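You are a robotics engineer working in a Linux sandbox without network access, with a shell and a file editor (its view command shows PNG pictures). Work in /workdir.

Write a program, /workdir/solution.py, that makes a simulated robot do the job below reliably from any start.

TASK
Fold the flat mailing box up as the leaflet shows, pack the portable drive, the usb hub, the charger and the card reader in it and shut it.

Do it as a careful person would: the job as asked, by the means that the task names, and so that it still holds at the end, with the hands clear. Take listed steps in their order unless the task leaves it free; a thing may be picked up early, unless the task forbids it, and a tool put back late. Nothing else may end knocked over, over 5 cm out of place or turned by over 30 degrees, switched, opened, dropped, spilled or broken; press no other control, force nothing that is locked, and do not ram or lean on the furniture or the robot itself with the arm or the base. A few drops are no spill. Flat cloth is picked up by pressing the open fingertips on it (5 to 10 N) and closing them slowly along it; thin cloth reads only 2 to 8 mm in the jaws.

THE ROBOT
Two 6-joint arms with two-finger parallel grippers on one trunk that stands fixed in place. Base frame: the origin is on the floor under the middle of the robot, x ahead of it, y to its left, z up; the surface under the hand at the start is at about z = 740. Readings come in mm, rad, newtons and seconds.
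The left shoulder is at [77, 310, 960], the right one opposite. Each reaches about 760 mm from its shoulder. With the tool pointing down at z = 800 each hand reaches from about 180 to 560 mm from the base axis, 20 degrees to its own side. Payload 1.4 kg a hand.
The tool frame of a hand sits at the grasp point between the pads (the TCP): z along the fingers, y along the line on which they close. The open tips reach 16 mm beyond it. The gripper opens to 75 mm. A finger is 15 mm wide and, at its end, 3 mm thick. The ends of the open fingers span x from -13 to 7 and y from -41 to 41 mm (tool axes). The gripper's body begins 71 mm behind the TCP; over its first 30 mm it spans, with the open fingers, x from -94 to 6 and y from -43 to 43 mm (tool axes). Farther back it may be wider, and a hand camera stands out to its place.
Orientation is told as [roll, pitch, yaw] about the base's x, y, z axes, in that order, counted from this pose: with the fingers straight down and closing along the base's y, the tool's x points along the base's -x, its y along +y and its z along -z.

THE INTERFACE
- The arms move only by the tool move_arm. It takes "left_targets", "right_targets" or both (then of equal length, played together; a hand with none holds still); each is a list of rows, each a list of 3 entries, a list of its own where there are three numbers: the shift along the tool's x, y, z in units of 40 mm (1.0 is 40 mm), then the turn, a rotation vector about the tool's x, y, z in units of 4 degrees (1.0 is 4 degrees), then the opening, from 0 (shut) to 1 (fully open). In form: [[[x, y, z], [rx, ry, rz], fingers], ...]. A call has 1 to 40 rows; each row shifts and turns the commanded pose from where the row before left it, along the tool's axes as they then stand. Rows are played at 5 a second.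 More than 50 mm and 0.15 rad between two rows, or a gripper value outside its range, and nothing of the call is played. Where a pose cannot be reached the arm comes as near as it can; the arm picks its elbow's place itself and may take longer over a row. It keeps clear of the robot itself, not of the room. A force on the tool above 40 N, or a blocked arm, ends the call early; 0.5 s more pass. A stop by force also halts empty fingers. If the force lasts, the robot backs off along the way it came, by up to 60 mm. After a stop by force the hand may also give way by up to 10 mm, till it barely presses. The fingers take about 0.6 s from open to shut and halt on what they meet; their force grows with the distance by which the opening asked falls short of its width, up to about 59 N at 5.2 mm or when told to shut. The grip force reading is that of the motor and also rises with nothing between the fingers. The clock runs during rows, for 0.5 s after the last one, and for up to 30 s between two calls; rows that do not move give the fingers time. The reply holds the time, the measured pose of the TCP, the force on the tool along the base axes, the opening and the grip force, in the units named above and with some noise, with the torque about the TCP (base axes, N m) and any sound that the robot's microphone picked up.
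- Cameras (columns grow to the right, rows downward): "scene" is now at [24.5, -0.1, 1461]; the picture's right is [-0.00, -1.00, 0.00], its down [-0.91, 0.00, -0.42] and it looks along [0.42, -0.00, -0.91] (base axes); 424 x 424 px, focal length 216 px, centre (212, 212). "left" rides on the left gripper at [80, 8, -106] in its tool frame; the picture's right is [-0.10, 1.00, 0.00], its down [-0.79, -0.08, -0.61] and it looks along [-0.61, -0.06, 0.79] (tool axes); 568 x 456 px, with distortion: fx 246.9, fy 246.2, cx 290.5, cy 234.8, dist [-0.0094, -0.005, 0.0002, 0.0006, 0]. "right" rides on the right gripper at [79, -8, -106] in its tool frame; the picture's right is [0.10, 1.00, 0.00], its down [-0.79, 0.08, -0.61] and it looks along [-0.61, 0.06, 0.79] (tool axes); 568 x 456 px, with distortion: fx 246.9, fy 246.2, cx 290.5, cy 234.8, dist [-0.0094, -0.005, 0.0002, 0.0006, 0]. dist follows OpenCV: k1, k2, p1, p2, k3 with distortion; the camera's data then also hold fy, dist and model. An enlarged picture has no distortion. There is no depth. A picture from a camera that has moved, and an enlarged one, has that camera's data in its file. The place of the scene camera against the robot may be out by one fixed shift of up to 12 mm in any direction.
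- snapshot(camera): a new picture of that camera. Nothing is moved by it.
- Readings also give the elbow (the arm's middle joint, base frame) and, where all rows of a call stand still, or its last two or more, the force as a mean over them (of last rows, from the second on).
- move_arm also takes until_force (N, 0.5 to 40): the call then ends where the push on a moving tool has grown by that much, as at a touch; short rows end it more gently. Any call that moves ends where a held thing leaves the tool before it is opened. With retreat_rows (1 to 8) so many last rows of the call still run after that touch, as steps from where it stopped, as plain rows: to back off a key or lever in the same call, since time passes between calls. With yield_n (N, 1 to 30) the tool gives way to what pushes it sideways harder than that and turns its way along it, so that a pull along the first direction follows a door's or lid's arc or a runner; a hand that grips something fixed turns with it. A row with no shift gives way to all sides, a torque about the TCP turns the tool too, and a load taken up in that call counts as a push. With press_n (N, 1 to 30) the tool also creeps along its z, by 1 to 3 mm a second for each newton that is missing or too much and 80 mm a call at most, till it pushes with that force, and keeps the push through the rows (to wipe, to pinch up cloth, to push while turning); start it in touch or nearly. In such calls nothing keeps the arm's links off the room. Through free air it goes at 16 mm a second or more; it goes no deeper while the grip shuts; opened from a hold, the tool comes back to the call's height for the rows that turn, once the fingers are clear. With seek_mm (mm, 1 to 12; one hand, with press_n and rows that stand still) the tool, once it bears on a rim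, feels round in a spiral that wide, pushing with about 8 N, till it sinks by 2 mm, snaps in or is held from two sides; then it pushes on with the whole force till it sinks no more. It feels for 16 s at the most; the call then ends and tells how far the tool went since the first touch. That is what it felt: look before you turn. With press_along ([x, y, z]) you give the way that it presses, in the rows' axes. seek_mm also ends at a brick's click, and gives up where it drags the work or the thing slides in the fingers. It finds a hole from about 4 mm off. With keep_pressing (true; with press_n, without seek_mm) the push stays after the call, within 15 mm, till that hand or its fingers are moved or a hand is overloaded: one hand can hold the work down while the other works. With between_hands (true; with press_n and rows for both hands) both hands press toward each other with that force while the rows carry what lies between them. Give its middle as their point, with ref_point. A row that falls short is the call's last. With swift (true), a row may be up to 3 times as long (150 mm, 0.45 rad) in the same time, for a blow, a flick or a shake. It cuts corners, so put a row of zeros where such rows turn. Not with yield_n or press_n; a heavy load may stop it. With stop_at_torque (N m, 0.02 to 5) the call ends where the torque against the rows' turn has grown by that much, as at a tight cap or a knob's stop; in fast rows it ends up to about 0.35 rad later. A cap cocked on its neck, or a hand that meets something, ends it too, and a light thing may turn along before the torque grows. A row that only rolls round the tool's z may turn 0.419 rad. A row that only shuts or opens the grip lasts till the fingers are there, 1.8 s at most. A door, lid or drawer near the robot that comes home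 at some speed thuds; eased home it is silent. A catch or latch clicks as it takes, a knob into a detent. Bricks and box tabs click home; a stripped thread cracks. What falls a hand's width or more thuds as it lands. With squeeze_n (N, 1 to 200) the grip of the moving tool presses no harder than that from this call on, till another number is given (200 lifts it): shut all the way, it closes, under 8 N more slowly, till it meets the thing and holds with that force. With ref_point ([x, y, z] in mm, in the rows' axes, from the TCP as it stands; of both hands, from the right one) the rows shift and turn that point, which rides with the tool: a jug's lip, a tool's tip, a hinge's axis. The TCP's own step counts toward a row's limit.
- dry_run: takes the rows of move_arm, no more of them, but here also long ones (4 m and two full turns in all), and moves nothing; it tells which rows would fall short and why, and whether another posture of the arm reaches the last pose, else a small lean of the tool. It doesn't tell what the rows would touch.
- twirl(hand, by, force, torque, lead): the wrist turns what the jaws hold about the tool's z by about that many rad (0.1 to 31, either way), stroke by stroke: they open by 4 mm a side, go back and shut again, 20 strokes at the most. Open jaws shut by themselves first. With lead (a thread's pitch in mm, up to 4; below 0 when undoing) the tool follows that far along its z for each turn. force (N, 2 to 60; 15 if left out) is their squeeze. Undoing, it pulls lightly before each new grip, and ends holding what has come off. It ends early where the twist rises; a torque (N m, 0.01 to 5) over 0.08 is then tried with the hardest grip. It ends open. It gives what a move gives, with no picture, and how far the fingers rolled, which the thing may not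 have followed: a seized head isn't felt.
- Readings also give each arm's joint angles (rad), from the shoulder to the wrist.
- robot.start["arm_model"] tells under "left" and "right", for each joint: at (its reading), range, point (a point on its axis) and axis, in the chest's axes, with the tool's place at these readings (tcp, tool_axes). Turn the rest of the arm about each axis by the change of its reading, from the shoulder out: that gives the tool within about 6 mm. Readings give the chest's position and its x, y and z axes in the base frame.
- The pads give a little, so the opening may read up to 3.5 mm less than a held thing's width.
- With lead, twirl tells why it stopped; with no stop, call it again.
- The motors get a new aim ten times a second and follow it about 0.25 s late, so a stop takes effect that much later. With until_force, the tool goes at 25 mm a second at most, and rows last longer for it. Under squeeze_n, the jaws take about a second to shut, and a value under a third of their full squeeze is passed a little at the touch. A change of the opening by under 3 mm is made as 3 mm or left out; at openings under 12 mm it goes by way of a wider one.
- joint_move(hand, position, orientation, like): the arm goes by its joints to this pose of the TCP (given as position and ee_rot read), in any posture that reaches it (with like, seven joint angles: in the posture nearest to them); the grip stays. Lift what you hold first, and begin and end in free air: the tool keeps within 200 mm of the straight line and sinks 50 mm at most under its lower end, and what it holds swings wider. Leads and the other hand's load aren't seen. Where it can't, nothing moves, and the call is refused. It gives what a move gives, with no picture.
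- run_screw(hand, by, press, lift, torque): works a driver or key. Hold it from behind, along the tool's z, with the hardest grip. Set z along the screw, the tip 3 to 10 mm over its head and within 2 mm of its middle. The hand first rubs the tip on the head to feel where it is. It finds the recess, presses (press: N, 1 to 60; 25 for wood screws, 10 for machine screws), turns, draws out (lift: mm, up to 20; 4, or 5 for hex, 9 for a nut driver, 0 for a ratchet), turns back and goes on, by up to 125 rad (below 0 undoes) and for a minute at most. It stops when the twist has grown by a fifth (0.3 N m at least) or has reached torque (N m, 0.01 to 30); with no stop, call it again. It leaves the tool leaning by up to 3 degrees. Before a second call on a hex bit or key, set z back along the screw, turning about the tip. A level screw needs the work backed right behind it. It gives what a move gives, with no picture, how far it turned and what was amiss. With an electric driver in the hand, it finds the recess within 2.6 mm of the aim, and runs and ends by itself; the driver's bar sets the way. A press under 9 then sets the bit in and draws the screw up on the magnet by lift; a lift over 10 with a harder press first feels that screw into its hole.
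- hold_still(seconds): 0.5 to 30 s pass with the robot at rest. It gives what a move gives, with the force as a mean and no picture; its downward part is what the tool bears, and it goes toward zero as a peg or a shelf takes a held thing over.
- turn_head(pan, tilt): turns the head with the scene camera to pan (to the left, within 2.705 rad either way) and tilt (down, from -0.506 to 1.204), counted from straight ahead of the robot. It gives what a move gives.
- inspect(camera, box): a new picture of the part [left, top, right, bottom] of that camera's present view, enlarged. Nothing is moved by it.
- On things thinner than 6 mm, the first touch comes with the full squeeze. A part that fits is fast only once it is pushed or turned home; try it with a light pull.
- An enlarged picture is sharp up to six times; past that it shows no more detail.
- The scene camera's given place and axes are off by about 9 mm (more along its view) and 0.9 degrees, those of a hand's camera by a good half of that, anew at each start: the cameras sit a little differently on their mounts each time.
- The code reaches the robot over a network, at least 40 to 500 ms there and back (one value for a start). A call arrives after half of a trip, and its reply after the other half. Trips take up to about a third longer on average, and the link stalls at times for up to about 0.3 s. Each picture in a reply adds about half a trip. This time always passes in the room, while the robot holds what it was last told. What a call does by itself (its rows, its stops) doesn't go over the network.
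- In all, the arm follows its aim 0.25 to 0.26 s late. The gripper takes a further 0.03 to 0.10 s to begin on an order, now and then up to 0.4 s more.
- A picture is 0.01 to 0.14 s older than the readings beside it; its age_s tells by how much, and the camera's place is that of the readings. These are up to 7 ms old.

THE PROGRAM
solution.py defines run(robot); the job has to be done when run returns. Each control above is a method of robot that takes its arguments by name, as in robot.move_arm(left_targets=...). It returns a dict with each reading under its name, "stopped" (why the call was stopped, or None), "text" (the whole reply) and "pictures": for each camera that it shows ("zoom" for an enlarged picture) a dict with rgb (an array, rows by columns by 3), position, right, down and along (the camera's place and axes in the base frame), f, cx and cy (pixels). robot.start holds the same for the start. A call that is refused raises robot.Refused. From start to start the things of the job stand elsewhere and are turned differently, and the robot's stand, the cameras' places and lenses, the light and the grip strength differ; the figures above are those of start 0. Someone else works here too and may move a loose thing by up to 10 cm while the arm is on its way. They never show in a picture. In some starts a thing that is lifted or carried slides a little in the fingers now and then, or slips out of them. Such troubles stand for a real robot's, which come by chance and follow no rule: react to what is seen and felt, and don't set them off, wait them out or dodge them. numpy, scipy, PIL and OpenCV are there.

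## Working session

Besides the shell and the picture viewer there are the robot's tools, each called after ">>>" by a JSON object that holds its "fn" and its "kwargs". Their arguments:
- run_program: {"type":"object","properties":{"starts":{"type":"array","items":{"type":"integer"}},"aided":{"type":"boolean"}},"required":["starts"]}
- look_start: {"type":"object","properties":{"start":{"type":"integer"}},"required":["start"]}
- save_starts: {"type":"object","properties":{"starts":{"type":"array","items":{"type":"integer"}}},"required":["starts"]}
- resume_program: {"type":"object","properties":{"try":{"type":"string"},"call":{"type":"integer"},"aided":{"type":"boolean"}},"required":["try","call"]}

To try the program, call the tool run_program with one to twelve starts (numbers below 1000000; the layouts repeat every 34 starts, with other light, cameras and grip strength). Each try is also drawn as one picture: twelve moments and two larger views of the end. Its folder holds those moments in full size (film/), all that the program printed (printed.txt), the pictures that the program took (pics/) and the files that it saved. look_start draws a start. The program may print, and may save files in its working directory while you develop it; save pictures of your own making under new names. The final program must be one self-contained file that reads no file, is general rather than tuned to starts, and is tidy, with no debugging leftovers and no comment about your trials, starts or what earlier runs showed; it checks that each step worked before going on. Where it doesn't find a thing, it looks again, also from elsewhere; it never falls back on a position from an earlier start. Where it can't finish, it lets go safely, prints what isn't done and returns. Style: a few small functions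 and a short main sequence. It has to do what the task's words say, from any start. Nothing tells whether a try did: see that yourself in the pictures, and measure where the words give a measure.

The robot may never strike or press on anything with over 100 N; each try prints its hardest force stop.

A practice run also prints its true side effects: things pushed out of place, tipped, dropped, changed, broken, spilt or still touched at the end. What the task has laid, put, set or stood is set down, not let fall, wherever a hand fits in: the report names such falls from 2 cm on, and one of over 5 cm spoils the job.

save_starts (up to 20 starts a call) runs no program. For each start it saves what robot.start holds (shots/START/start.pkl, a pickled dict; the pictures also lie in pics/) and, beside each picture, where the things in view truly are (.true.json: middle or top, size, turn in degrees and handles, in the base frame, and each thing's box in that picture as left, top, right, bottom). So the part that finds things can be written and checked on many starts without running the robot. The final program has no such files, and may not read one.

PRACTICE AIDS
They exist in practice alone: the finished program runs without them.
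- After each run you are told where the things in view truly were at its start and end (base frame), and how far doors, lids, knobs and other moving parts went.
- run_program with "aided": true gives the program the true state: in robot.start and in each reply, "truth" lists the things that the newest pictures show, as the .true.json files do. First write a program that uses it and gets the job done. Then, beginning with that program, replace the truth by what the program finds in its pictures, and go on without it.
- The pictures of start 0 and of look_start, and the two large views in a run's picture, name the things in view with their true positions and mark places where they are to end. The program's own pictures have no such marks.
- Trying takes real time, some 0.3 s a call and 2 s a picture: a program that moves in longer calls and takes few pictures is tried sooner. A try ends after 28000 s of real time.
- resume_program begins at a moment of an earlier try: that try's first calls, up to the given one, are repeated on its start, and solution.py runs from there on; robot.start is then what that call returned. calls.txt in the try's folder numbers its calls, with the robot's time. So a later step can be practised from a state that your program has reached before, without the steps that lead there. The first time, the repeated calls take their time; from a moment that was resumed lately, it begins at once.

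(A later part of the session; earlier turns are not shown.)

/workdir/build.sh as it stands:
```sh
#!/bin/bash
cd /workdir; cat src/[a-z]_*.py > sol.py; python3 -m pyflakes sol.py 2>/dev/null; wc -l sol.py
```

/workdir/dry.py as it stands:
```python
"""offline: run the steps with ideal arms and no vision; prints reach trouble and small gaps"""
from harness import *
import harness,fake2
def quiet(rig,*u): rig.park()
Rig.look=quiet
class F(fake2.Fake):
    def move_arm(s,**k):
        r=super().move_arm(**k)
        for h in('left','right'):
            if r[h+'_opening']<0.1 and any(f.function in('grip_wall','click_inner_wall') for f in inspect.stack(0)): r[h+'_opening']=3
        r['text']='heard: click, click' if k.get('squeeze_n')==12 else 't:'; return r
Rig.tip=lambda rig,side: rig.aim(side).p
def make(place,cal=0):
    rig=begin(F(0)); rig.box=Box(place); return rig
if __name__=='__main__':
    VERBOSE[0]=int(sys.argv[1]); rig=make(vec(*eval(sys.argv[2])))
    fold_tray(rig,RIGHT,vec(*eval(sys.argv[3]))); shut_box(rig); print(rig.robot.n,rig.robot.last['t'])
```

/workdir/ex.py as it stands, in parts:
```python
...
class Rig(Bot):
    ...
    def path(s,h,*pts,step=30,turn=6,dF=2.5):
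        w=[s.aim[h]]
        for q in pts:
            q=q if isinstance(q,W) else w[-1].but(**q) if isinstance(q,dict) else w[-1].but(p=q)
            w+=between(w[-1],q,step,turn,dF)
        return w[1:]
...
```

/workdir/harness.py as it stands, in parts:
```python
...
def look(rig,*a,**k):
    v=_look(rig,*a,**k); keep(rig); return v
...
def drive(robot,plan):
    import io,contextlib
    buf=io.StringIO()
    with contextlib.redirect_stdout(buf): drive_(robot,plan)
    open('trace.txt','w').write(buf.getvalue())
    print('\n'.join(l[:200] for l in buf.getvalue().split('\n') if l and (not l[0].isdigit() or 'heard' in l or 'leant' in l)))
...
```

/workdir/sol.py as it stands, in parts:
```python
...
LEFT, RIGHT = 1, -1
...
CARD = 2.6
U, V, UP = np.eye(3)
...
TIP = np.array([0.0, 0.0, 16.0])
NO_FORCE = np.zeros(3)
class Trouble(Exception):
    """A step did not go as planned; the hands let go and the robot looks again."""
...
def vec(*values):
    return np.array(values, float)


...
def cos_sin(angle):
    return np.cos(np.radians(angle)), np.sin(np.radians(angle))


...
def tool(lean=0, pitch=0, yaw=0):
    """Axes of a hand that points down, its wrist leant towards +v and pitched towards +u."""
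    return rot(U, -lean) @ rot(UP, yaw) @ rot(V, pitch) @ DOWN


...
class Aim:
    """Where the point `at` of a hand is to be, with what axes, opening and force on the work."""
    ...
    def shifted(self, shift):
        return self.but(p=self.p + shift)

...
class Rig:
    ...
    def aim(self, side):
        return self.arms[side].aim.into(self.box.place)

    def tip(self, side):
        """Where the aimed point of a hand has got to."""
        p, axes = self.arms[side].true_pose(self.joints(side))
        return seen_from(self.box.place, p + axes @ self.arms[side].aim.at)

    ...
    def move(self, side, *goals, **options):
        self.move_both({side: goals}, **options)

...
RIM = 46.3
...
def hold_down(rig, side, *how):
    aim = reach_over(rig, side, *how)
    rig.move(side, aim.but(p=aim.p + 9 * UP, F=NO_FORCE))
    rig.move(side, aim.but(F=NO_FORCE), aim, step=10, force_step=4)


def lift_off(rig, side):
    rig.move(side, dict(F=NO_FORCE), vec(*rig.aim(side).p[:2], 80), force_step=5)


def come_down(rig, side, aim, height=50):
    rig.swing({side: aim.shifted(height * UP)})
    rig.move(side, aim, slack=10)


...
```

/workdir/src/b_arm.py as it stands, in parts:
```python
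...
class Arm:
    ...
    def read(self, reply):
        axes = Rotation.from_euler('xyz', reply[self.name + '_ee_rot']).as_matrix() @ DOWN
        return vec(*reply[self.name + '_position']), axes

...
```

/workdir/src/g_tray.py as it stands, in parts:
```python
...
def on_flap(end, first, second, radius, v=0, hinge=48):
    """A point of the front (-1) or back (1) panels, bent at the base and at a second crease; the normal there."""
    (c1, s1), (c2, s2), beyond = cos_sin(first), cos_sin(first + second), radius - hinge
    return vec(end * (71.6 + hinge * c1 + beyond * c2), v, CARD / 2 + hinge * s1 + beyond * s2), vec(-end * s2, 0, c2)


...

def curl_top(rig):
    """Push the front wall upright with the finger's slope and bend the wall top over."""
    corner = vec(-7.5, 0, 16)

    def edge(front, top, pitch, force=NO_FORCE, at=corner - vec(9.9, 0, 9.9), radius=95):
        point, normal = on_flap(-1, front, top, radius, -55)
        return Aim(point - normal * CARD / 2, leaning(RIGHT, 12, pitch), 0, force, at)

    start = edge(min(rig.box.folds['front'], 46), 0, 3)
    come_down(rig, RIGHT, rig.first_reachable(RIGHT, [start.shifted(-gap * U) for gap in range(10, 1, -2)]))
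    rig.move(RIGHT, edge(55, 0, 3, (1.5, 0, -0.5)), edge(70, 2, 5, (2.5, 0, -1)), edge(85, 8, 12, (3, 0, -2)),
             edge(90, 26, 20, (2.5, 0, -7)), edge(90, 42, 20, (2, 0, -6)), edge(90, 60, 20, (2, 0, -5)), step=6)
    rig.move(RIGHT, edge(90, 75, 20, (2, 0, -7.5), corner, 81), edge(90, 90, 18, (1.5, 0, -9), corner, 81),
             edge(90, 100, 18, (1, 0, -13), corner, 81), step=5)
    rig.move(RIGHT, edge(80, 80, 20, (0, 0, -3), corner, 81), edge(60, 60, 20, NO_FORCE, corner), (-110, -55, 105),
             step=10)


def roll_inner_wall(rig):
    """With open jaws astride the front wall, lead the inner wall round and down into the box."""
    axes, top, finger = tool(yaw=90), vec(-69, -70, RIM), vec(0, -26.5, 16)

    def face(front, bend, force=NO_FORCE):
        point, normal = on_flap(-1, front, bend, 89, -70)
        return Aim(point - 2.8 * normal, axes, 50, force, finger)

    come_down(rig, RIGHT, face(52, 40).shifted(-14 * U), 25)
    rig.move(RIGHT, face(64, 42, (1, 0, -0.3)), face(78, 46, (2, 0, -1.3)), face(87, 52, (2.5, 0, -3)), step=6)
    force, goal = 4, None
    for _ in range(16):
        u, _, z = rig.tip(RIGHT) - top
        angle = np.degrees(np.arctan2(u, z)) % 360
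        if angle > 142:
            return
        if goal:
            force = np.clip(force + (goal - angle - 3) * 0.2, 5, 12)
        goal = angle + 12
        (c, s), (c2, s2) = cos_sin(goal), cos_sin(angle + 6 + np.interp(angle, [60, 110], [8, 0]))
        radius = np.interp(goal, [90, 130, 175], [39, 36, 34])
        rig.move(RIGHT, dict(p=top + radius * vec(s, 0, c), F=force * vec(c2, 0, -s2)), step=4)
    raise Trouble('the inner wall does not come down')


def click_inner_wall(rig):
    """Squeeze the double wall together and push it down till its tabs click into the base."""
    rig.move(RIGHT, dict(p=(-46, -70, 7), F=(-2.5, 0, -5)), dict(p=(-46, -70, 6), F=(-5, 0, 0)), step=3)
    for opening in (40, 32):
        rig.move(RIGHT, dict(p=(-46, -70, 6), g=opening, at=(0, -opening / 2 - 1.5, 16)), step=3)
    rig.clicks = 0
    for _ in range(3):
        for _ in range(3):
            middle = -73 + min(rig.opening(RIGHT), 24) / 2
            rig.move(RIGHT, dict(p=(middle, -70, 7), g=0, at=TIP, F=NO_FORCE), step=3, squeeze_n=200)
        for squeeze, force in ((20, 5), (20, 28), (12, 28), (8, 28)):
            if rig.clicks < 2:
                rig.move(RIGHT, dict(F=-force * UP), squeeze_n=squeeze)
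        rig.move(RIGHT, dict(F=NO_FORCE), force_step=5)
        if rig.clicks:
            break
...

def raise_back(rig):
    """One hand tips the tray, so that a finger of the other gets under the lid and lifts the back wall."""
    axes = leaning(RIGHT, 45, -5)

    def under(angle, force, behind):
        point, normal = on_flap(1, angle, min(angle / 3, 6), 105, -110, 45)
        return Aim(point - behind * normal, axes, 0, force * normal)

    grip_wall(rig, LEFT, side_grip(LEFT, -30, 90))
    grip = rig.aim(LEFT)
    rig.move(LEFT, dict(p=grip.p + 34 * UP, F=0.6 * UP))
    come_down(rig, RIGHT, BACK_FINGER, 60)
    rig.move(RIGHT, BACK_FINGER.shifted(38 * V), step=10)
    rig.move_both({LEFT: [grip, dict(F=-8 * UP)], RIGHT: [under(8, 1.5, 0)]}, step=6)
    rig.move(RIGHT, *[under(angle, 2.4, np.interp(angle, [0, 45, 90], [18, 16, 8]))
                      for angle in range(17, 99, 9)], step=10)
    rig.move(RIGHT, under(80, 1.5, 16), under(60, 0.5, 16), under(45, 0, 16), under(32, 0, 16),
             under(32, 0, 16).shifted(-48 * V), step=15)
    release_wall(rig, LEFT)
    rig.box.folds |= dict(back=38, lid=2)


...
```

>>> {"fn": "resume_program", "kwargs": {"try": "066_start0", "call": 261, "aided": true}}

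```text
start 0: the program ran to its end; ended at 671 s after 95 calls; force stops 1, the hardest at 40 N; side effects: none; picture: runs/068_start0/film.png
truly, at the start (base frame, mm): flat mailing box middle [350.0, -32.0, 741.0], turned -90.0 degrees; portable drive middle [295.0, 263.0, 748.0], turned -107.0 degrees; flat mailing box inside top [352.0, -32.0, 743.0], turned -90.0 degrees; usb hub middle [529.0, 177.0, 749.0], turned -27.0 degrees; charger middle [278.0, -281.0, 750.0], turned 28.0 degrees; card reader middle [498.0, -258.0, 748.0], turned -143.0 degrees; key brush middle [245.0, 445.0, 781.0], turned -90.0 degrees; lens pen middle [245.0, 505.0, 773.0], turned -90.0 degrees; flat mailing box right side middle [350.0, -156.0, 741.0], turned to 0.0 degrees (shut 90.0, open 0.0); flat mailing box right front ear middle [253.0, -156.0, 741.0], turned to -0.0 degrees (shut 90.0, open 0.0); air bulb middle [245.0, 385.0, 784.0], turned -90.0 degrees; flat mailing box front wall middle [256.0, -32.0, 741.0], turned to -0.0 degrees (shut 90.0, open 0.0); flat mailing box wall top middle [230.0, -32.0, 741.0], turned to -0.0 degrees (shut 90.0, open 0.0); flat mailing box inner wall middle [205.0, -32.0, 741.0], turned to 0.0 degrees (shut 90.0, open 0.0); flat mailing box right back ear middle [444.0, -156.0, 741.0], turned to 0.0 degrees (shut 90.0, open 0.0); flat mailing box back wall middle [445.0, -32.0, 741.0], turned to -0.0 degrees (shut 90.0, open 0.0)
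truly, at the end (base frame, mm): flat mailing box middle [363.0, -67.0, 741.0], turned -88.0 degrees; portable drive middle [295.0, 263.0, 748.0], turned -107.0 degrees; flat mailing box inside top [364.0, -67.0, 743.0], turned -88.0 degrees; usb hub middle [529.0, 177.0, 749.0], turned -27.0 degrees; charger middle [278.0, -281.0, 750.0], turned 28.0 degrees; card reader middle [498.0, -258.0, 748.0], turned -143.0 degrees; key brush middle [245.0, 445.0, 781.0], turned -90.0 degrees; air bulb middle [245.0, 385.0, 784.0], turned -90.0 degrees; lens pen middle [245.0, 505.0, 773.0], turned -90.0 degrees; purple cloth middle [446.0, 296.0, 760.0], its own corners [[392.0, 222.0, 742.0], [460.0, 269.0, 741.0], [571.0, 291.0, 741.0], [341.0, 377.0, 741.0]], 31% lying open; flat mailing box right front ear middle [294.0, -147.0, 768.0], turned to 81.5 degrees (shut 90.0, open 0.0); flat mailing box right side middle [367.0, -172.0, 764.0], turned to 82.3 degrees (shut 90.0, open 0.0); kit tray middle [426.0, 540.0, 753.0], turned -90.0 degrees; flat mailing box inner wall middle [282.0, -71.0, 795.0], turned to 70.6 degrees (shut 90.0, open 0.0); flat mailing box right back ear middle [434.0, -144.0, 767.0], turned to 90.9 degrees (shut 90.0, open 0.0); flat mailing box wall top middle [263.0, -71.0, 781.0], turned to 27.4 degrees (shut 90.0, open 0.0)
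truly, parts that move: flat mailing box right side turns from 90 (shut) to 0 (open) degrees: 0 at the start, 0 to 87.9 on the way, 82.3 at the end; flat mailing box right front ear turns from 90 (shut) to 0 (open) degrees: -0 at the start, -0 to 99.3 on the way, 81.5 at the end; flat mailing box front wall turns from 90 (shut) to 0 (open) degrees: -0 at the start, -0 to 91.9 on the way, 52.4 at the end; flat mailing box wall top turns from 90 (shut) to 0 (open) degrees: -0 at the start, -0 to 60.9 on the way, 27.4 at the end; flat mailing box inner wall turns from 90 (shut) to 0 (open) degrees: 0 at the start, 0 to 123.1 on the way, 70.6 at the end; flat mailing box right back ear turns from 90 (shut) to 0 (open) degrees: 0 at the start, 0 to 91.5 on the way, 90.9 at the end; flat mailing box back wall turns from 90 (shut) to 0 (open) degrees: -0 at the start, -0.1 to 14.9 on the way, 5.7 at the end; flat mailing box left side turns from 90 (shut) to 0 (open) degrees: 81.6 at the start, 79.4 to 87.9 on the way, 84.8 at the end
state from /workdir/runs/067_start0/rigs.pkl 496.7
   TROUBLE in play: stopped in row 6 (left hand): the force on the tool passed its limit at 40 N (the readings are from after the stop); the commanded pose is now the measured one
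rolling the inner wall over: stopped in row 6 (left hand): the force on the tool passed its limit at 40 N (the readings are from after the stop); the commanded pose is now the measured one
rolling the inner wall over: the right hand is not where it should be
rolling the inner wall over: the right hand is not where it should be
ENDED GiveUp('rolling the inner wall over') [('plan', 5), ('fold_tray', 1353), ('ensure', 1330)]
end t=670 calls=95 real=313 cpu=6
```

```bash
cd /workdir && cut -c1-190 runs/068_start0/trace.txt
```

```text
state from /workdir/runs/067_start0/rigs.pkl 496.7
1 t497 LOOK q0.81 [351.3 -28.9  -4.5] true-[-2.3 -7.1 -0.5] FW=44(nan) 0.4s
2 come_down:868 LS=82 LFE=81 LBE=94 FW=44 RFE=80 RBE=92 @349,-36,-5 dri:295,263,8,y-107 hub:529,177,9,y-27 cha:278,-281,10,y28 rea:498,-258,8,y-143 
3 come_down:869 l[1 102 22] lag[-1 2 1] F[0 -1 0] o38.1  
4 grip_wall:894 l[2 102 22] lag[-2 2 1] F[0 0 0] o2.1 LS=84 @349,-38,-5 
5 grip_wall:897 l[2 102 22] lag[-2 2 1] F[1 -1 2] o2.1  
6 slide_box:918 l[-9 102 21] lag[-1 0 2] F[-1 0 0] o2.1 @349,-37,1 
7 release_wall:901 l[3 104 78] lag[-3 0 0] F[0 0 -1] o30.0  
8 park:587 RS=77 
9 t511 LOOK q0.78 [351.2 -31.    2. ] true-[-2.2 -6.  -1. ]  0.1s
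11 hold_down:859 l[43 11 11] lag[-1 1 1] F[-1 0 1]  
12 hold_down:860 l[43 16 0] lag[-1 -4 3] F[-3 5 27]  
14 come_down:869 r[-152 -57 66] lag[2 2 1] F[0 0 0]  
15 curl_top:1080 r[-24 -56 75] lag[-7 1 -1] F[-3 0 7] RFE=98 IW=17 WT=39 RS=79 FW=92 LS=81 LFE=101 
16 curl_top:1082 r[-60 -61 50] lag[21 6 -5] F[-4 0 15] WT=43 IW=22 
17 curl_top:1084 r[-112 -55 105] lag[2 0 0] F[1 0 0] IW=8 RFE=80 WT=21 FW=51 LFE=81 
19 come_down:869 r[-121 -70 82] lag[4 0 -1] F[0 0 0] o50.4  
20 roll_inner_wall:1097 r[-43 -71 80] lag[-2 1 -2] F[-2 -1 1] o50.4 RFE=96 IW=11 WT=30 FW=91 LFE=95 
21 roll_inner_wall:1109 r[-38 -71 75] lag[-2 1 -3] F[-3 -2 2] o50.4 RFE=98 IW=16 WT=35 LFE=99 
22 roll_inner_wall:1109 r[-35 -71 71] lag[0 1 -5] F[-3 -2 5] o50.4 IW=21 
23 roll_inner_wall:1109 r[-33 -71 67] lag[0 1 -5] F[-3 -1 7] o50.4 IW=27 WT=38 
24 roll_inner_wall:1109 r[-32 -71 63] lag[0 1 -5] F[-2 -1 6] o50.4 IW=33 
25 roll_inner_wall:1109 r[-31 -71 56] lag[0 1 -2] F[-2 -1 6] o50.4 IW=44 
26 roll_inner_wall:1109 r[-31 -71 51] lag[1 1 -3] F[0 1 7] o50.4 WT=40 IW=52 RS=81 
27 roll_inner_wall:1109 r[-32 -70 48] lag[1 0 -5] F[0 0 8] o50.4 WT=38 IW=59 GAP35
28 roll_inner_wall:1109 r[-35 -70 39] lag[4 0 1] F[1 0 7] o50.4 RFE=94 RS=83 IW=74 LS=83 LFE=94 GAP32
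29 roll_inner_wall:1109 r[-38 -70 35] lag[3 0 -4] F[1 0 8] o50.7 IW=84 GAP32
30 roll_inner_wall:1109 r[-41 -70 32] lag[3 0 -5] F[2 0 9] o50.7 RFE=92 IW=92 LFE=92 GAP32
31 roll_inner_wall:1109 r[-45 -70 28] lag[4 0 -5] F[4 1 10] o50.7 RFE=91 WT=39 IW=99 FW=89 RS=84 LS=84 LFE=91 GAP32
32 roll_inner_wall:1109 r[-49 -71 24] lag[3 1 -5] F[4 -1 9] o50.7 WT=42 IW=104 GAP33
33 roll_inner_wall:1109 r[-51 -71 22] lag[0 1 -6] F[5 0 6] o51.0 WT=44 IW=108 GAP35
34 click_inner_wall:1115 r[-48 -71 8] lag[2 1 -2] F[3 0 1] o50.7 IW=114 RS=87 LS=87 GAP33
35 click_inner_wall:1117 r[-52 -71 7] lag[6 1 -1] F[3 1 -1] o40.2 IW=119 GAP32
36 click_inner_wall:1117 r[-54 -71 7] lag[8 1 -1] F[3 0 0] o32.4 IW=121 GAP31
37 click_inner_wall:1122 r[-65 -72 8] lag[4 2 -1] F[-2 0 -1] o8.4 IW=123 WT=56 GAP31
38 click_inner_wall:1122 r[-67 -70 8] lag[-2 0 -1] F[3 1 -1] o8.1 @349,-39,1 GAP30
39 click_inner_wall:1122 r[-67 -70 8] lag[-2 0 -1] F[4 1 -1] o8.1  GAP31
40 click_inner_wall:1125 r[-67 -69 8] lag[-2 -1 -1] F[3 0 1] o8.7 IW=121 WT=58 GAP31
41 click_inner_wall:1125 r[-68 -69 6] lag[-1 -1 1] F[3 -1 22] o8.7 IW=119 WT=60 GAP32
42 click_inner_wall:1125 r[-68 -69 4] lag[-1 -1 3] F[2 -1 18] o9.3  GAP32
43 click_inner_wall:1125 r[-68 -69 2] lag[-1 -1 5] F[2 -1 18] o9.3  GAP32
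44 click_inner_wall:1126 r[-68 -70 4] lag[-1 0 3] F[1 -1 -7] o9.3  GAP33
45 click_inner_wall:1122 r[-67 -71 4] lag[-1 1 3] F[3 0 -8] o8.4  GAP33
46 click_inner_wall:1122 r[-68 -70 4] lag[-1 0 3] F[3 -1 -9] o8.4  GAP33
47 click_inner_wall:1122 r[-68 -70 4] lag[-1 0 3] F[3 0 -8] o8.4  GAP33
48 click_inner_wall:1125 r[-68 -70 4] lag[-1 0 3] F[3 0 -3] o9.0  GAP32
49 click_inner_wall:1125 r[-68 -69 2] lag[-1 -1 5] F[3 -2 20] o9.0  GAP32
50 click_inner_wall:1125 r[-68 -69 2] lag[-1 -1 5] F[2 -1 18] o9.0  GAP32
51 click_inner_wall:1125 r[-68 -69 2] lag[-1 -1 5] F[2 -2 18] o9.0  GAP32
52 click_inner_wall:1126 r[-67 -70 4] lag[-1 0 3] F[2 0 -7] o9.0  GAP32
53 click_inner_wall:1122 r[-67 -70 4] lag[-1 0 3] F[2 0 -8] o8.4  GAP33
54 click_inner_wall:1122 r[-68 -70 4] lag[-1 0 3] F[4 0 -7] o8.4  GAP33
55 click_inner_wall:1122 r[-68 -70 4] lag[-1 0 3] F[3 0 -6] o8.4  GAP33
56 click_inner_wall:1125 r[-68 -70 4] lag[-1 0 3] F[2 0 -4] o8.7  GAP32
57 click_inner_wall:1125 r[-68 -70 2] lag[-1 0 5] F[2 -2 19] o8.7  GAP32
58 click_inner_wall:1125 r[-68 -70 2] lag[-1 0 5] F[2 -1 19] o9.0  GAP33
59 click_inner_wall:1125 r[-68 -70 2] lag[-1 0 5] F[1 -2 19] o9.0  GAP33
60 click_inner_wall:1126 r[-68 -71 4] lag[-1 1 3] F[3 0 -5] o9.0  GAP33
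61 click_inner_wall:1129 r[-62 -70 4] lag[-7 0 3] F[1 -1 0] o19.2 IW=113 WT=54 GAP31
62 click_inner_wall:1130 r[-54 -68 70] lag[-14 -2 7] F[3 0 -10] o46.2 RFE=86 BW=15 IW=95 WT=22 FW=64 LFE=86 @352,-39,1 tilt15 
   TROUBLE in play: stopped in row 6 (left hand): the force on the tool passed its limit at 40 N (the readings are from after the stop); the commanded pose is now the measured one
63 park:587 BW=6 LS=85 RFE=82 RS=82 LFE=84 IW=71 FW=53 WT=27 @360,-63,3  stopped in row 6 (left hand): the force on the tool passed its limit at 40 N (the readings are from after the stop); 
rolling the inner wall over: stopped in row 6 (left hand): the force on the tool passed its limit at 40 N (the readings are from after the stop); the commanded pose is now the measured one
64 let_go:598 l[83 8 203] lag[-41 4 -200] F[0 -1 0]  
66 let_go:598 r[-41 -128 221] lag[7 5 -114] F[0 0 -1] o55.8  
69 t611 LOOK q0.62 [379.5 -53.5   2.7] true-[-19.5  -9.5   0.3] FW=46(nan) WT=10(27) IW=2(71) 0.7s
70 t611 LOOK q0.79 [376.8 -55.5   2.7] true-[-16.8  -7.5   0.3] FW=48(nan) WT=8(27) IW=4(71) 0.4s
72 hold_down:859 l[43 13 11] lag[-1 -1 1] F[0 1 1]  
73 hold_down:860 l[42 18 -1] lag[0 -6 4] F[-4 5 29]  
75 come_down:869 r[-148 -55 68] lag[0 0 1] F[1 0 0]  
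76 curl_top:1080 r[-10 -57 59] lag[-22 2 15] F[-2 0 1] @361,-65,3 
rolling the inner wall over: the right hand is not where it should be
77 let_go:598 l[45 33 108] lag[-3 -21 -105] F[-1 0 -1]  
79 let_go:598 r[0 -63 171] lag[-32 8 -97] F[-1 1 0]  
82 t640 LOOK q0.61 [378.8 -56.    2.7] true-[-17.8  -9.    0.3] FW=48(nan) WT=8(27) IW=4(71) 0.5s
84 hold_down:859 l[44 13 11] lag[-2 -1 1] F[0 0 2]  
85 hold_down:860 l[43 18 -1] lag[-1 -6 4] F[-3 6 28]  
86 come_down:868 @362,-66,2 
87 come_down:869 r[-148 -53 66] lag[-1 -2 3] F[0 -1 1]  
88 curl_top:1080 r[-12 -56 60] lag[-20 1 14] F[-1 0 0]  
89 curl_top:1082 r[-16 -62 11] lag[-22 7 33] F[0 -1 0]  
rolling the inner wall over: the right hand is not where it should be
90 let_go:598 l[46 35 107] lag[-4 -23 -104] F[0 0 -1]  
92 let_go:598 r[-7 -67 123] lag[-31 12 -78] F[0 0 -1]  
95 t670 LOOK q0.61 [380.  -57.8   2.5] true-[-17.   -9.2  -0.5] FW=48(nan) WT=8(27) IW=4(71) 0.5s
ENDED GiveUp('rolling the inner wall over') [('plan', 5), ('fold_tray', 1353), ('ensure', 1330)]
end t=670 calls=95 real=313 cpu=6
```

```bash
cd /workdir && grep -l "press" runs/*/printed.txt | tr '\n' ' '; echo; for f in $(grep -l " edge" runs/*/printed.txt | tail -6); do echo == $f; grep -A4 "behind" $f | head -24 | cut -c1-210; done
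```

```text
runs/016_start0/printed.txt runs/031_start0/printed.txt runs/032_start0/printed.txt runs/033_start0/printed.txt runs/053_start0/printed.txt runs/054_start0/printed.txt runs/055_start0/printed.txt 
```

```bash
cd /workdir && for f in 031 032 033 053 054 055; do echo == $f; grep -B3 -A22 "press" runs/${f}_start0/printed.txt | head -28 | cut -c1-170; done | head -120
```

```text
== 031
ROLL
behind r [-148.7  -56.9   67.1] lag [0.2 1.9 1.6] F [0 0 0] FW=46 LBE=92 LFE=83 LS=82 RBE=92 RFE=80 RS=76 | 352,-28,741 y-2 t0
edge r [-28.  -57.3  70. ] lag [-3.5  2.3  3.9] F [-3  1  5] FW=93 IW=13 LBE=92 LFE=108 LS=81 RBE=92 RFE=104 RS=78 WT=44 | 352,-28,741 y-2 t0
press r [-41.1 -57.4  49.7] lag [ 2.2  2.4 -4.9] F [ 0 -1 17] FW=92 IW=13 LBE=92 LFE=114 LS=84 RBE=92 RFE=113 RS=84 WT=70 | 352,-28,741 y-2 t0
rel r [-109.4  -55.1  103.9] lag [-0.6  0.1  1.1] F [2 0 0] FW=52 IW=2 LBE=92 LFE=83 LS=84 RBE=92 RFE=81 RS=82 WT=35 | 352,-28,741 y-2 t0
behind r [-110.   -70.7   78.2] lag [0.5 0.7 0.6] F [-1 -1  1] FW=52 IW=2 LBE=92 LFE=83 LS=84 RBE=92 RFE=81 RS=82 WT=35 | 352,-28,741 y-2 t0
[-80.7 -70.   78.5] r [-79.5 -70.7  77.9] lag [-1.1  0.7  0.7] F [-2 -2  0] FW=64 IW=2 LBE=92 LFE=85 LS=83 RBE=92 RFE=83 RS=80 WT=40 | 352,-28,741 y-2 t0
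[-63.5 -70.   73. ] r [-62.5 -70.8  71. ] lag [-1.   0.8  2.1] F [-2  0  1] FW=79 IW=2 LBE=92 LFE=88 LS=82 RBE=92 RFE=87 RS=79 WT=43 | 352,-28,741 y-2 t0
[-53.6 -70.   63.3] r [-55.4 -71.   61.6] lag [1.9 1.  1.6] F [-2 -1  4] FW=88 IW=3 LBE=92 LFE=93 LS=82 RBE=92 RFE=94 RS=80 WT=47 | 352,-28,741 y-2 t0
[-46.6 -70.   50.3] r [-51.9 -71.1  54.2] lag [ 5.4  1.1 -3.8] F [-3  0 11] FW=91 IW=9 LBE=92 LFE=100 LS=84 RBE=92 RFE=100 RS=84 WT=63 | 352,-28,741 y-2 t0
[-41.6 -70.   39. ] r [-53.7 -71.4  42.8] lag [12.1  1.4 -3.8] F [ 0  1 13] FW=91 IW=12 LBE=92 LFE=94 LS=91 RBE=92 RFE=94 RS=91 WT=98 | 352,-28,741 y-2 t0
[-43.3 -70.   27.5] r [-57.4 -70.3  40.1] lag [ 14.1   0.3 -12.6] F [ 1  1 20] FW=91 IW=21 LBE=92 LFE=93 LS=91 RBE=92 RFE=93 RS=91 WT=99 | 352,-28,741 y-2 t0
[-52.8 -70.   19.1] r [-60.6 -71.2  37.4] lag [  7.8   1.2 -18.3] F [ 6 -1 19] FW=91 IW=40 LBE=92 LFE=92 LS=91 RBE=92 RFE=92 RS=91 WT=99 | 352,-28,741 y-2 t0
TEXT ['stopped in row 1 (right hand): the force on the tool passed its limit at 40 N (the readings are from after the stop); the commanded pose is now the measured one']
STOP stopped in row 1 (right hand): the force on the tool passed its limit at 40 N (the readings are from after the stop); the commanded pose is now the measured one
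[-62.8 -70.   14.4] r [-47.2 -69.9  26.1] lag [0. 0. 0.] F [2 0 2] FW=87 IW=40 LBE=92 LFE=89 LS=89 RBE=92 RFE=89 RS=89 WT=92 | 347,-29,741 y-4 t0
[-70.3 -70.   13.3] r [-141.1  -86.3   19.8] lag [70.8 16.3 -6.5] F [4 1 2] FW=88 IW=49 LBE=46 LS=91 RBE=91 RFE=90 RS=90 WT=97 | 268,-37,741 y-10 t0
rel r [-22.9 -72.3  97.3] lag [7.9 2.3 2.7] F [ 0  0 -1] IW=25 LBE=46 LS=91 RBE=91 RFE=81 RS=82 | 268,-36,741 y-10 t0
== 032
ROLL
behind r [-149.2  -57.1   67.8] lag [0.7 2.1 0.9] F [0 0 0] FW=46 LBE=92 LFE=83 LS=82 RBE=92 RFE=80 RS=76 | 352,-28,741 y-2 t0
edge r [-28.  -56.   70.3] lag [-3.5  1.   3.7] F [-4  0  5] FW=93 IW=14 LBE=92 LFE=108 LS=81 RBE=92 RFE=104 RS=78 WT=43 | 352,-28,741 y-2 t0
press r [-59.2 -64.2  48.5] lag [20.4  9.2 -3.7] F [-2  0 16] FW=94 IW=8 LBE=92 LFE=120 LS=80 RBE=92 RFE=112 RS=78 WT=54 | 352,-28,741 y-2 t0
rel r [-109.2  -54.9  104.2] lag [-0.8 -0.1  0.8] F [ 1  1 -1] FW=52 IW=2 LBE=92 LFE=83 LS=79 RBE=92 RFE=80 RS=79 WT=26 | 352,-28,741 y-2 t0
behind r [-115.1  -70.4   79.6] lag [0.1 0.4 0.6] F [0 0 1] FW=52 IW=2 LBE=92 LFE=83 LS=79 RBE=92 RFE=80 RS=79 WT=26 | 352,-28,741 y-2 t0
th43 r38 f4.0 r [-40.  -69.8  74.6] lag [-4.1 -0.2  2.5] F [-3 -2  1] FW=92 IW=6 LBE=92 LFE=100 LS=79 RBE=92 RFE=99 RS=78 WT=39 | 352,-28,741 y-2 t0
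th58 r39 f4.0 r [-36.1 -70.   67.2] lag [-1.1 -0.   1.7] F [-4  0  2] FW=93 IW=9 LBE=92 LFE=105 LS=79 RBE=92 RFE=105 RS=79 WT=50 | 352,-28,741 y-2 t0
th63 r39 f3.0 r [-34.6 -70.4  63.9] lag [ 2.2  0.4 -4. ] F [-2  0  4] FW=93 IW=12 LBE=92 LFE=106 LS=79 RBE=92 RFE=106 RS=79 WT=52 | 352,-28,741 y-2 t0
th67 r39 f3.7 r [-33.5 -70.3  61.3] lag [ 2.2  0.3 -4.9] F [-3  0  6] FW=93 IW=14 LBE=92 LFE=108 LS=80 RBE=92 RFE=108 RS=80 WT=55 | 352,-28,741 y-2 t0
th72 r38 f4.7 r [-32.9 -70.6  58. ] lag [ 2.1  0.6 -4.3] F [-3  0  7] FW=93 IW=15 LBE=92 LFE=109 LS=81 RBE=92 RFE=109 RS=81 WT=59 | 352,-28,741 y-2 t0
th77 r37 f5.5 r [-32.6 -70.6  54.6] lag [ 2.4  0.6 -4.3] F [-3  0  8] FW=92 IW=17 LBE=92 LFE=110 LS=83 RBE=92 RFE=110 RS=83 WT=63 | 352,-28,741 y-2 t0
th80 r37 f6.3 r [-32.9 -70.2  53. ] lag [ 2.8  0.2 -6. ] F [-2  0 10] FW=92 IW=18 LBE=92 LFE=110 LS=84 RBE=92 RFE=110 RS=84 WT=64 | 352,-28,741 y-2 t0
th89 r36 f7.6 r [-32.9 -70.3  46.8] lag [ 2.7  0.3 -1.6] F [-1  1  9] FW=91 IW=19 LBE=92 LFE=109 LS=88 RBE=92 RFE=109 RS=88 WT=75 | 352,-28,741 y-2 t0
th108 r34 f7.5 r [-36.7 -69.3  36. ] lag [ 4.9 -0.7  2.9] F [0 0 4] FW=91 IW=17 LBE=92 LFE=94 LS=92 RBE=92 RFE=94 RS=92 WT=96 | 352,-28,741 y-2 t0
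th124 r32 f5.6 r [-42.2 -70.1  28.2] lag [4.6 0.1 0.3] F [1 0 7] FW=91 IW=31 LBE=92 LFE=92 LS=92 RBE=92 RFE=92 RS=92 WT=99 | 352,-28,741 y-2 t0
th127 r32 f4.1 r [-43.2 -70.5  27.1] lag [-1.9  0.5 -5.6] F [ 2 -1  7] FW=91 IW=34 LBE=92 LFE=91 LS=92 RBE=92 RFE=91 RS=92 WT=99 | 352,-28,741 y-2 t0
th133 r32 f5.4 r [-45.9 -70.2  24.6] lag [-0.4  0.2 -4. ] F [3 0 5] FW=91 IW=41 LBE=92 LFE=91 LS=92 RBE=92 RFE=90 RS=92 WT=99 | 352,-28,741 y-2 t0
th143 r32 f5.9 r [-49.6 -70.4  20.8] lag [-0.2  0.4 -2.1] F [3 0 5] FW=90 IW=51 LBE=92 LFE=90 LS=92 RBE=92 RFE=90 RS=92 WT=99 | 352,-28,741 y-2 t0
th148 r33 f5.8 r [-51.6 -70.2  18.7] lag [-3.4  0.2 -2.1] F [ 4 -1  5] FW=90 IW=56 LBE=92 LFE=90 LS=92 RBE=92 RFE=90 RS=92 WT=99 | 352,-28,741 y-2 t0
th149 r32 f6.6 r [-52.4 -70.1  18.8] lag [-5.4  0.1 -2.9] F [6 0 5] FW=90 IW=57 LBE=92 LFE=90 LS=92 RBE=92 RFE=90 RS=92 WT=99 | 352,-28,741 y-2 t0
th150 r32 f8.1 r [-53.1 -70.6  18.6] lag [-5.4  0.6 -2.8] F [ 7 -1  6] FW=90 IW=57 LBE=92 LFE=90 LS=92 RBE=92 RFE=90 RS=92 WT=98 | 352,-28,741 y-2 t0
th151 r31 f9.7 r [-54.  -70.4  18.7] lag [-5.1  0.4 -3. ] F [ 7 -1  7] FW=90 IW=58 LBE=92 LFE=90 LS=92 RBE=92 RFE=90 RS=92 WT=98 | 352,-28,741 y-2 t0
th153 r31 f11.2 r [-54.8 -70.9  18.4] lag [-5.1  0.9 -2.8] F [ 9 -1  8] FW=89 IW=59 LBE=92 LFE=90 LS=92 RBE=92 RFE=90 RS=92 WT=98 | 352,-28,741 y-2 t0
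th155 r31 f12.0 r [-55.9 -70.5  18.3] lag [-4.8  0.5 -2.8] F [10 -1  8] FW=89 IW=60 LBE=92 LFE=90 LS=92 RBE=92 RFE=90 RS=92 WT=98 | 352,-28,741 y-2 t0
th156 r31 f12.0 r [-56.3 -70.7  18.3] lag [-5.6  0.7 -2.9] F [8 1 9] FW=89 IW=60 LBE=92 LFE=90 LS=92 RBE=92 RFE=90 RS=92 WT=98 | 352,-28,741 y-3 t0
== 033
ROLL
behind r [-148.6  -58.3   66.8] lag [0.  3.3 1.9] F [ 0 -1  0] FW=46 LBE=92 LFE=83 LS=82 RBE=92 RFE=80 RS=76 | 352,-28,741 y-2 t0
edge r [-28.2 -57.9  70. ] lag [-3.3  2.9  3.9] F [-5 -1  5] FW=93 IW=13 LBE=92 LFE=108 LS=81 RBE=92 RFE=104 RS=78 WT=44 | 352,-28,741 y-2 t0
press r [-41.3 -58.4  49.7] lag [ 2.4  3.4 -4.9] F [ 0 -1 17] FW=92 IW=13 LBE=92 LFE=114 LS=84 RBE=92 RFE=113 RS=84 WT=70 | 352,-28,741 y-2 t0
rel r [-108.6  -55.4  104.2] lag [-1.4  0.4  0.8] F [ 1  1 -1] FW=52 IW=2 LBE=92 LFE=83 LS=84 RBE=92 RFE=81 RS=82 WT=35 | 352,-28,741 y-2 t0
behind r [-117.2  -70.7   79. ] lag [0.6 0.7 1.2] F [0 0 1] FW=52 IW=2 LBE=92 LFE=83 LS=84 RBE=92 RFE=81 RS=82 WT=35 | 352,-28,741 y-2 t0
th45 r41 f4.0 r [-40.1 -70.1  75.4] lag [-4.9  0.1  2.9] F [-2 -1  1] FW=90 IW=4 LBE=92 LFE=94 LS=83 RBE=92 RFE=96 RS=80 WT=47 | 352,-28,741 y-2 t0
th60 r42 f4.0 r [-32.5 -70.7  66.9] lag [-3.8  0.7  0.7] F [-2  0  2] FW=91 IW=7 LBE=92 LFE=99 LS=83 RBE=92 RFE=100 RS=82 WT=56 | 352,-28,741 y-2 t0
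th71 r41 f5.0 r [-30.3 -70.5  59.7] lag [-1.5  0.5 -1.7] F [-3 -1  5] FW=91 IW=14 LBE=92 LFE=100 LS=83 RBE=92 RFE=100 RS=83 WT=61 | 352,-28,741 y-2 t0
th83 r40 f5.0 r [-29.5 -70.6  50.9] lag [-0.8  0.6  0.2] F [0 0 5] FW=91 IW=14 LBE=92 LFE=99 LS=86 RBE=92 RFE=99 RS=86 WT=74 | 352,-28,741 y-2 t0
th95 r39 f5.0 r [-30.6 -70.1  43. ] lag [ 0.1  0.1 -0.3] F [-1  1  6] FW=91 IW=13 LBE=92 LFE=98 LS=89 RBE=92 RFE=98 RS=89 WT=85 | 352,-28,741 y-2 t0
th108 r37 f5.0 r [-33.9 -69.9  34.6] lag [ 1.1 -0.1  0.7] F [2 0 6] FW=90 IW=14 LBE=92 LFE=93 LS=90 RBE=92 RFE=93 RS=90 WT=98 | 352,-28,741 y-2 t0
th120 r36 f5.0 r [-37.8 -70.5  28.2] lag [ 0.5  0.5 -0.5] F [2 0 7] FW=90 IW=26 LBE=92 LFE=92 LS=90 RBE=92 RFE=92 RS=90 WT=98 | 352,-28,741 y-2 t0
th134 r35 f5.0 r [-43.4 -70.7  21.9] lag [1.  0.7 0.3] F [ 3 -1  6] FW=91 IW=40 LBE=92 LFE=91 LS=90 RBE=92 RFE=91 RS=90 WT=99 | 352,-28,741 y-2 t0
th149 r35 f5.0 r [-51.1 -70.9  16.8] lag [2.1 0.9 0.4] F [ 5 -1  6] FW=90 IW=56 LBE=92 LFE=90 LS=90 RBE=92 RFE=90 RS=90 WT=98 | 352,-28,741 y-2 t0
level r [-52.6 -71.1  16.9] lag [ 1.5  0.2 -0.2] F [7 1 0] FW=90 IW=58 LBE=92 LFE=90 LS=90 RBE=92 RFE=90 RS=90 WT=98 | 352,-28,741 y-2 t0
40 o40.8 f2.5 r [-54.8 -71.3  17.3] lag [ 3.7  0.4 -0.6] F [4 2 1] FW=89 IW=61 LBE=92 LFE=90 LS=90 RBE=92 RFE=90 RS=90 WT=97 | 352,-28,741 y-3 t0
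30 o30.0 f1.7 r [-54.6 -70.8  18.8] lag [ 3.5 -0.1 -2.1] F [3 0 0] FW=88 IW=60 LBE=92 LFE=90 LS=90 RBE=92 RFE=90 RS=90 WT=97 | 351,-28,741 y-3 t0
24 o24.3 f1.6 r [-51.1 -70.9  19.8] lag [ 0.   0.1 -3.1] F [0 0 4] FW=88 IW=56 LBE=92 LFE=90 LS=90 RBE=92 RFE=90 RS=90 WT=97 | 351,-28,741 y-3 t0
20 o19.8 f22.0 r [-52.6 -70.7  19.8] lag [ 1.5 -0.2 -3.1] F [-2  0  2] FW=89 IW=63 LBE=92 LFE=90 LS=90 RBE=92 RFE=90 RS=90 WT=96 | 351,-28,741 y-3 t0
16 o19.2 f31.7 r [-54.2 -70.9  19.8] lag [ 3.1 -0.  -3.1] F [-4 -2  4] FW=90 IW=68 LBE=92 LFE=90 LS=89 RBE=92 RFE=90 RS=89 WT=91 | 351,-28,741 y-3 t0
12 o18.0 f56.9 r [-56.  -71.3  20. ] lag [ 4.9  0.4 -3.2] F [-6 -2  4] FW=90 IW=75 LBE=92 LFE=90 LS=89 RBE=92 RFE=90 RS=89 WT=86 | 351,-28,741 y-3 t0
8 o17.7 f55.2 r [-57.5 -71.7  20. ] lag [ 6.4  0.9 -3.2] F [-6 -2  3] FW=90 IW=77 LBE=92 LFE=90 LS=89 RBE=92 RFE=90 RS=89 WT=84 | 352,-28,741 y-3 t0
4 o17.4 f51.8 r [-58.8 -72.5  19.8] lag [ 7.7  1.6 -3.1] F [-7 -1  3] FW=91 IW=81 LBE=92 LFE=91 LS=89 RBE=92 RFE=91 RS=89 WT=82 | 352,-29,741 y-3 t0
open r [-58.7 -72.4  20.9] lag [ 7.6  1.5 -4.2] F [1 0 1] FW=87 IW=81 LBE=92 LFE=89 LS=88 RBE=92 RFE=89 RS=88 WT=70 | 353,-29,741 y-2 t0
rel r [-49.7 -70.6  89.3] lag [-1.4 -0.3 -2.5] F [ 0  0 -1] FW=52 IW=55 LBE=92 LFE=83 LS=85 RBE=92 RFE=82 RS=83 WT=56 | 353,-29,741 y-2 t0
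== 053
170 r [-41.9  -2.6  61.8] lag [-2.5  2.6  6.6] F [ 2 -1  1] BW=91 FW=89 IW=89 LLW=100 L=82 LF=103 RFE=90 RLW=100 RS=89 WT=90 | 379,58,741 y-90 t0
175 r [-40.4  -3.7  46. ] lag [-5.5  3.7 12.2] F [1 0 1] BW=91 FW=89 IW=89 LLW=100 L=91 LF=103 RFE=90 RLW=100 RS=89 WT=90 | 378,57,741 y-90 t0
180 r [-40.   -3.7  41.6] lag [-6.4  3.7  6.3] F [0 0 3] BW=91 FW=89 IW=89 LLW=100 L=93 LF=103 RFE=90 RLW=100 RS=90 WT=90 | 378,57,741 y-90 t0
press r [-37.8  -4.6  37.9] lag [-8.6  4.6 10. ] F [ 0  2 20] BW=91 FW=89 IW=89 LLW=100 L=93 LF=103 RFE=90 RLW=100 RS=90 WT=90 | 378,57,741 y-90 t0
held r [-37.8  -4.9  37.6] lag [-8.6  4.9 10.3] F [-1  1 20] BW=91 FW=89 IW=89 LLW=100 L=93 LF=104 RFE=90 RLW=100 RS=90 WT=90 | 378,57,741 y-90 t0
rel r [-44.9  -0.8  85.8] lag [-1.5  0.8  2.1] F [0 0 0] BW=85 FW=89 IW=89 LLW=100 LS=92 L=77 LF=103 RFE=90 RLW=100 WT=90 | 379,64,741 y270 t0
 r [ 445.2 -125.9  230.5] lag [0. 0. 0.] F [-1  0 -1] FW=89 IW=89 RFE=90 RS=90 WT=90 | 381,63,741 y-90 t0
 r [ 445.  -127.3  230.6] lag [ 0.2  1.5 -0.1] F [ 0 -1  0] FW=89 IW=89 RFE=90 RS=90 WT=90 | 381,63,741 y-90 t0
== 054
free l [-141.1    0.6   89.9] lag [ 1.1 -0.6  0.1] F [ 0 -1  0] BW=91 FW=89 IW=89 LLW=100 L=74 LF=95 RFE=90 RLW=100 RS=89 WT=90 | 379,52,741 y-90 t0
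175 r [-47.1  -1.2  77.1] lag [  1.3   1.2 -19. ] F [ 4  1 13] BW=91 FW=89 IW=89 LLW=100 L=74 LF=95 RFE=90 RLW=100 RS=89 WT=90 | 381,65,741 y-89 t0
180 r [-46.9  -1.5  76.2] lag [  0.5   1.5 -28.3] F [ 4  0 18] BW=91 FW=89 IW=89 LLW=100 L=74 LF=95 RFE=90 RLW=100 RS=89 WT=90 | 381,65,741 y-89 t0
press r [-39.4  -4.4  65.9] lag [ -7.    4.4 -18. ] F [ 5  0 30] BW=86 FW=89 IW=86 LLW=100 L=79 LF=88 RFE=90 RLW=100 RS=89 WT=93 | 381,65,741 y-89 t0
held r [-39.4  -4.5  65.7] lag [ -7.    4.5 -17.8] F [ 4 -1 28] BW=86 FW=89 IW=85 LLW=100 L=79 LF=88 RFE=90 RLW=100 RS=90 WT=94 | 381,65,741 y-89 t0
rel r [-46.4   0.5  90.1] lag [ 0.  -0.5 -2.2] F [ 1 -1  0] BW=86 FW=89 IW=84 LLW=100 L=73 LF=84 RFE=90 RLW=100 RS=90 WT=95 | 383,71,741 y-89 t0
 r [ 449.7 -124.7  228.5] lag [0. 0. 0.] F [0 1 1] FW=89 IW=84 RFE=90 RS=90 WT=95 | 389,68,741 y-89 t0
 r [ 449.7 -125.2  228.3] lag [0.  0.5 0.2] F [0 1 0] FW=89 IW=84 RFE=90 RS=90 WT=95 | 389,68,741 y-89 t0
== 055
175 r [-45.8  -4.6  44.6] lag [-0.   4.6 13.6] F [1 0 3] BW=90 FW=89 IW=89 LLW=100 LS=92 L=92 LF=88 RLW=100 RS=89 WT=90 | 378,63,741 y-89 t0
178 r [-45.8  -4.8  41.9] lag [-0.5  4.8 10.1] F [-1  0  5] BW=90 FW=89 IW=89 LLW=100 LS=92 L=92 LF=88 RLW=100 RS=90 WT=90 | 378,63,741 y-89 t0
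180 r [-45.9  -5.   41.6] lag [-0.5  5.   6.3] F [ 1 -1  6] BW=90 FW=89 IW=89 LLW=100 LS=92 L=92 LF=88 RLW=100 RS=90 WT=90 | 378,63,741 y-89 t0
press r [-43.2  -5.1  38.3] lag [-3.2  5.1  9.6] F [ 0  1 21] BW=90 FW=89 IW=89 LLW=100 LS=92 L=92 LF=88 RLW=100 RS=90 WT=90 | 378,63,741 y-89 t0
held r [-42.7  -4.8  38.2] lag [-3.7  4.8  9.7] F [ 1  2 20] BW=90 FW=89 IW=89 LLW=100 LS=92 L=92 LF=88 RLW=100 RS=90 WT=90 | 378,63,741 y-89 t0
rel r [-44.9  -2.8  56.5] lag [-1.5  2.8  1.4] F [ 1 -2  0] BW=87 FW=89 IW=89 LLW=100 LS=92 L=89 LF=89 RLW=100 RS=90 WT=90 | 379,63,741 y-89 t0
rel r [-45.5  -1.5  86.6] lag [-0.9  1.5  1.3] F [ 0 -1 -1] BW=85 FW=89 IW=89 LLW=100 LS=92 L=76 LF=85 RLW=100 RS=90 WT=90 | 379,65,741 y-90 t0
 r [ 448.1 -125.2  229.2] lag [0. 0. 0.] F [0 1 0] FW=89 IW=89 LF=84 RS=90 WT=90 | 382,64,741 y-90 t0
 r [ 448.  -125.7  229.1] lag [0.1 0.5 0.1] F [0 1 0] FW=89 IW=89 LF=84 RS=90 WT=90 | 382,64,741 y-90 t0
```

```bash
cd /workdir && cp src/g_tray.py tmp/g_tray_old.py && python3 - <<'E'
s=open('src/g_tray.py').read()
a=s.index('def curl_top'); b=s.index('def raise_back')
new='''def roll_inner_wall(rig):
    """With open jaws astride the front wall, lead the inner wall round and down into the box."""
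    axes, top, folds = tool(yaw=90), vec(-69, -70, RIM), rig.box.folds

    def face(front, bend, opening, force=NO_FORCE):
        point, normal = on_flap(-1, front, bend, 87, -70)
        return Aim(point - 2.8 * normal, axes, opening, force, (0, -opening / 2 - 1.5, 16))

    front, bend = min(folds['front'], 55), min(folds['top'] + folds['inner'], 40)
    come_down(rig, RIGHT, face(front, bend, 0).shifted(-16 * U), 40)
    rig.move(RIGHT, face(front + 10, bend, 0, (1, 0, 0)), face(75, bend + 3, 20, (2, 0, -0.3)),
             face(87, bend + 12, 50, (3, 0, -1)), step=6)
    force, goal = 4, None
    for _ in range(20):
        u, _, z = rig.tip(RIGHT) - top
        angle = (np.degrees(np.arctan2(u, z)) + 90) % 360 - 90
        if angle > 142:
            return
        if goal:
            force = np.clip(force + (goal - angle - 3) * 0.2, 4, 12)
        goal = angle + 12
        (c, s), (c2, s2) = cos_sin(goal), cos_sin(angle + 6 + np.interp(angle, [60, 110], [8, 0]))
        radius = np.interp(goal, [90, 130, 175], [37, 36, 34])
        rig.move(RIGHT, dict(p=top + radius * vec(s, 0, c), F=force * vec(c2, 0, -s2)), step=4)
    raise Trouble('the inner wall does not come down')


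def squeeze_double_wall(rig):
    rig.move(RIGHT, dict(p=(-46, -70, 7), F=(-2.5, 0, -5)), dict(p=(-46, -70, 6), F=(-5, 0, 0)), step=3)
    for opening in (40, 32):
        rig.move(RIGHT, dict(p=(-46, -70, 6), g=opening, at=(0, -opening / 2 - 1.5, 16)), step=3)
    for _ in range(3):
        middle = -73 + min(rig.opening(RIGHT), 24) / 2
        rig.move(RIGHT, dict(p=(middle, -70, 7), g=0, at=TIP, F=NO_FORCE), step=3, squeeze_n=200)


def roll_front(rig):
    """One hand rolls the inner wall over and squeezes it upright; the other presses till its tabs click."""
    rig.clicks = 0
    hold_down(rig, LEFT, (42, 12, CARD), 24, 27, 0)
    roll_inner_wall(rig)
    squeeze_double_wall(rig)
    lift_off(rig, LEFT)
    hold_down(rig, LEFT, (-67, 66, RIM + 4), 28, 15, 5)
    for squeeze in (20, 12, 8, 4):
        rig.move(RIGHT, dict(F=-5 * UP), dict(F=-15 * UP), squeeze_n=squeeze)
    rig.move(RIGHT, dict(F=NO_FORCE), force_step=5)
    rig.move(RIGHT, *[dict(g=19)] * 3, squeeze_n=200)
    rig.move(RIGHT, *[dict(g=45)] * 3, rig.aim(RIGHT).p + 70 * UP)
    lift_off(rig, LEFT)
    rig.box.folds |= dict(front=90, top=90, inner=90) if rig.clicks else dict(front=53, top=40, inner=65)


'''
open('src/g_tray.py','w').write(s[:a]+new+s[b:])
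E
./build.sh; cat > solution.py <<'E'
import sys; sys.path.insert(0,'/workdir')
from harness import *
def plan(rig):
    rig.look('front')
    roll_front(rig)
    rig.look('front','top','inner')
def run(robot): drive(robot,plan)
E
sed -i "s/('grip_wall','click_inner_wall')/('grip_wall','squeeze_double_wall','roll_front')/" dry.py; python3 dry.py 1 350,-32,0 350,-30,0 > tmp/dry.txt; grep -E "roll|squeeze|GAP" tmp/dry.txt | cut -c1-120 | tail -32; tail -1 tmp/dry.txt
```

```text
1343 sol.py
63 let_go:598 r[10 -104 23] lag[0 0 0] F[0 1 0] o15.0  Traceback (most recent call last):
  File "/workdir/dry.py", line 17, in <module>
    fold_tray(rig,RIGHT,vec(*eval(sys.argv[3]))); shut_box(rig); print(rig.robot.n,rig.robot.last['t'])
    ~~~~~~~~~^^^^^^^^^^^^^^^^^^^^^^^^^^^^^^^^^^^
  File "/workdir/sol.py", line 1324, in fold_tray
    ensure(rig, 'folding the ears in', lambda: all(ear_is_in(box, *ear) for ear in ears),
    ~~~~~~^^^^^^^^^^^^^^^^^^^^^^^^^^^^^^^^^^^^^^^^^^^^^^^^^^^^^^^^^^^^^^^^^^^^^^^^^^^^^^^
           lambda: fold_ears(rig, side), [*ears, ('side', side)])
           ^^^^^^^^^^^^^^^^^^^^^^^^^^^^^^^^^^^^^^^^^^^^^^^^^^^^^^
  File "/workdir/sol.py", line 1306, in ensure
    raise GiveUp(what)
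sol.GiveUp: folding the ears in
```

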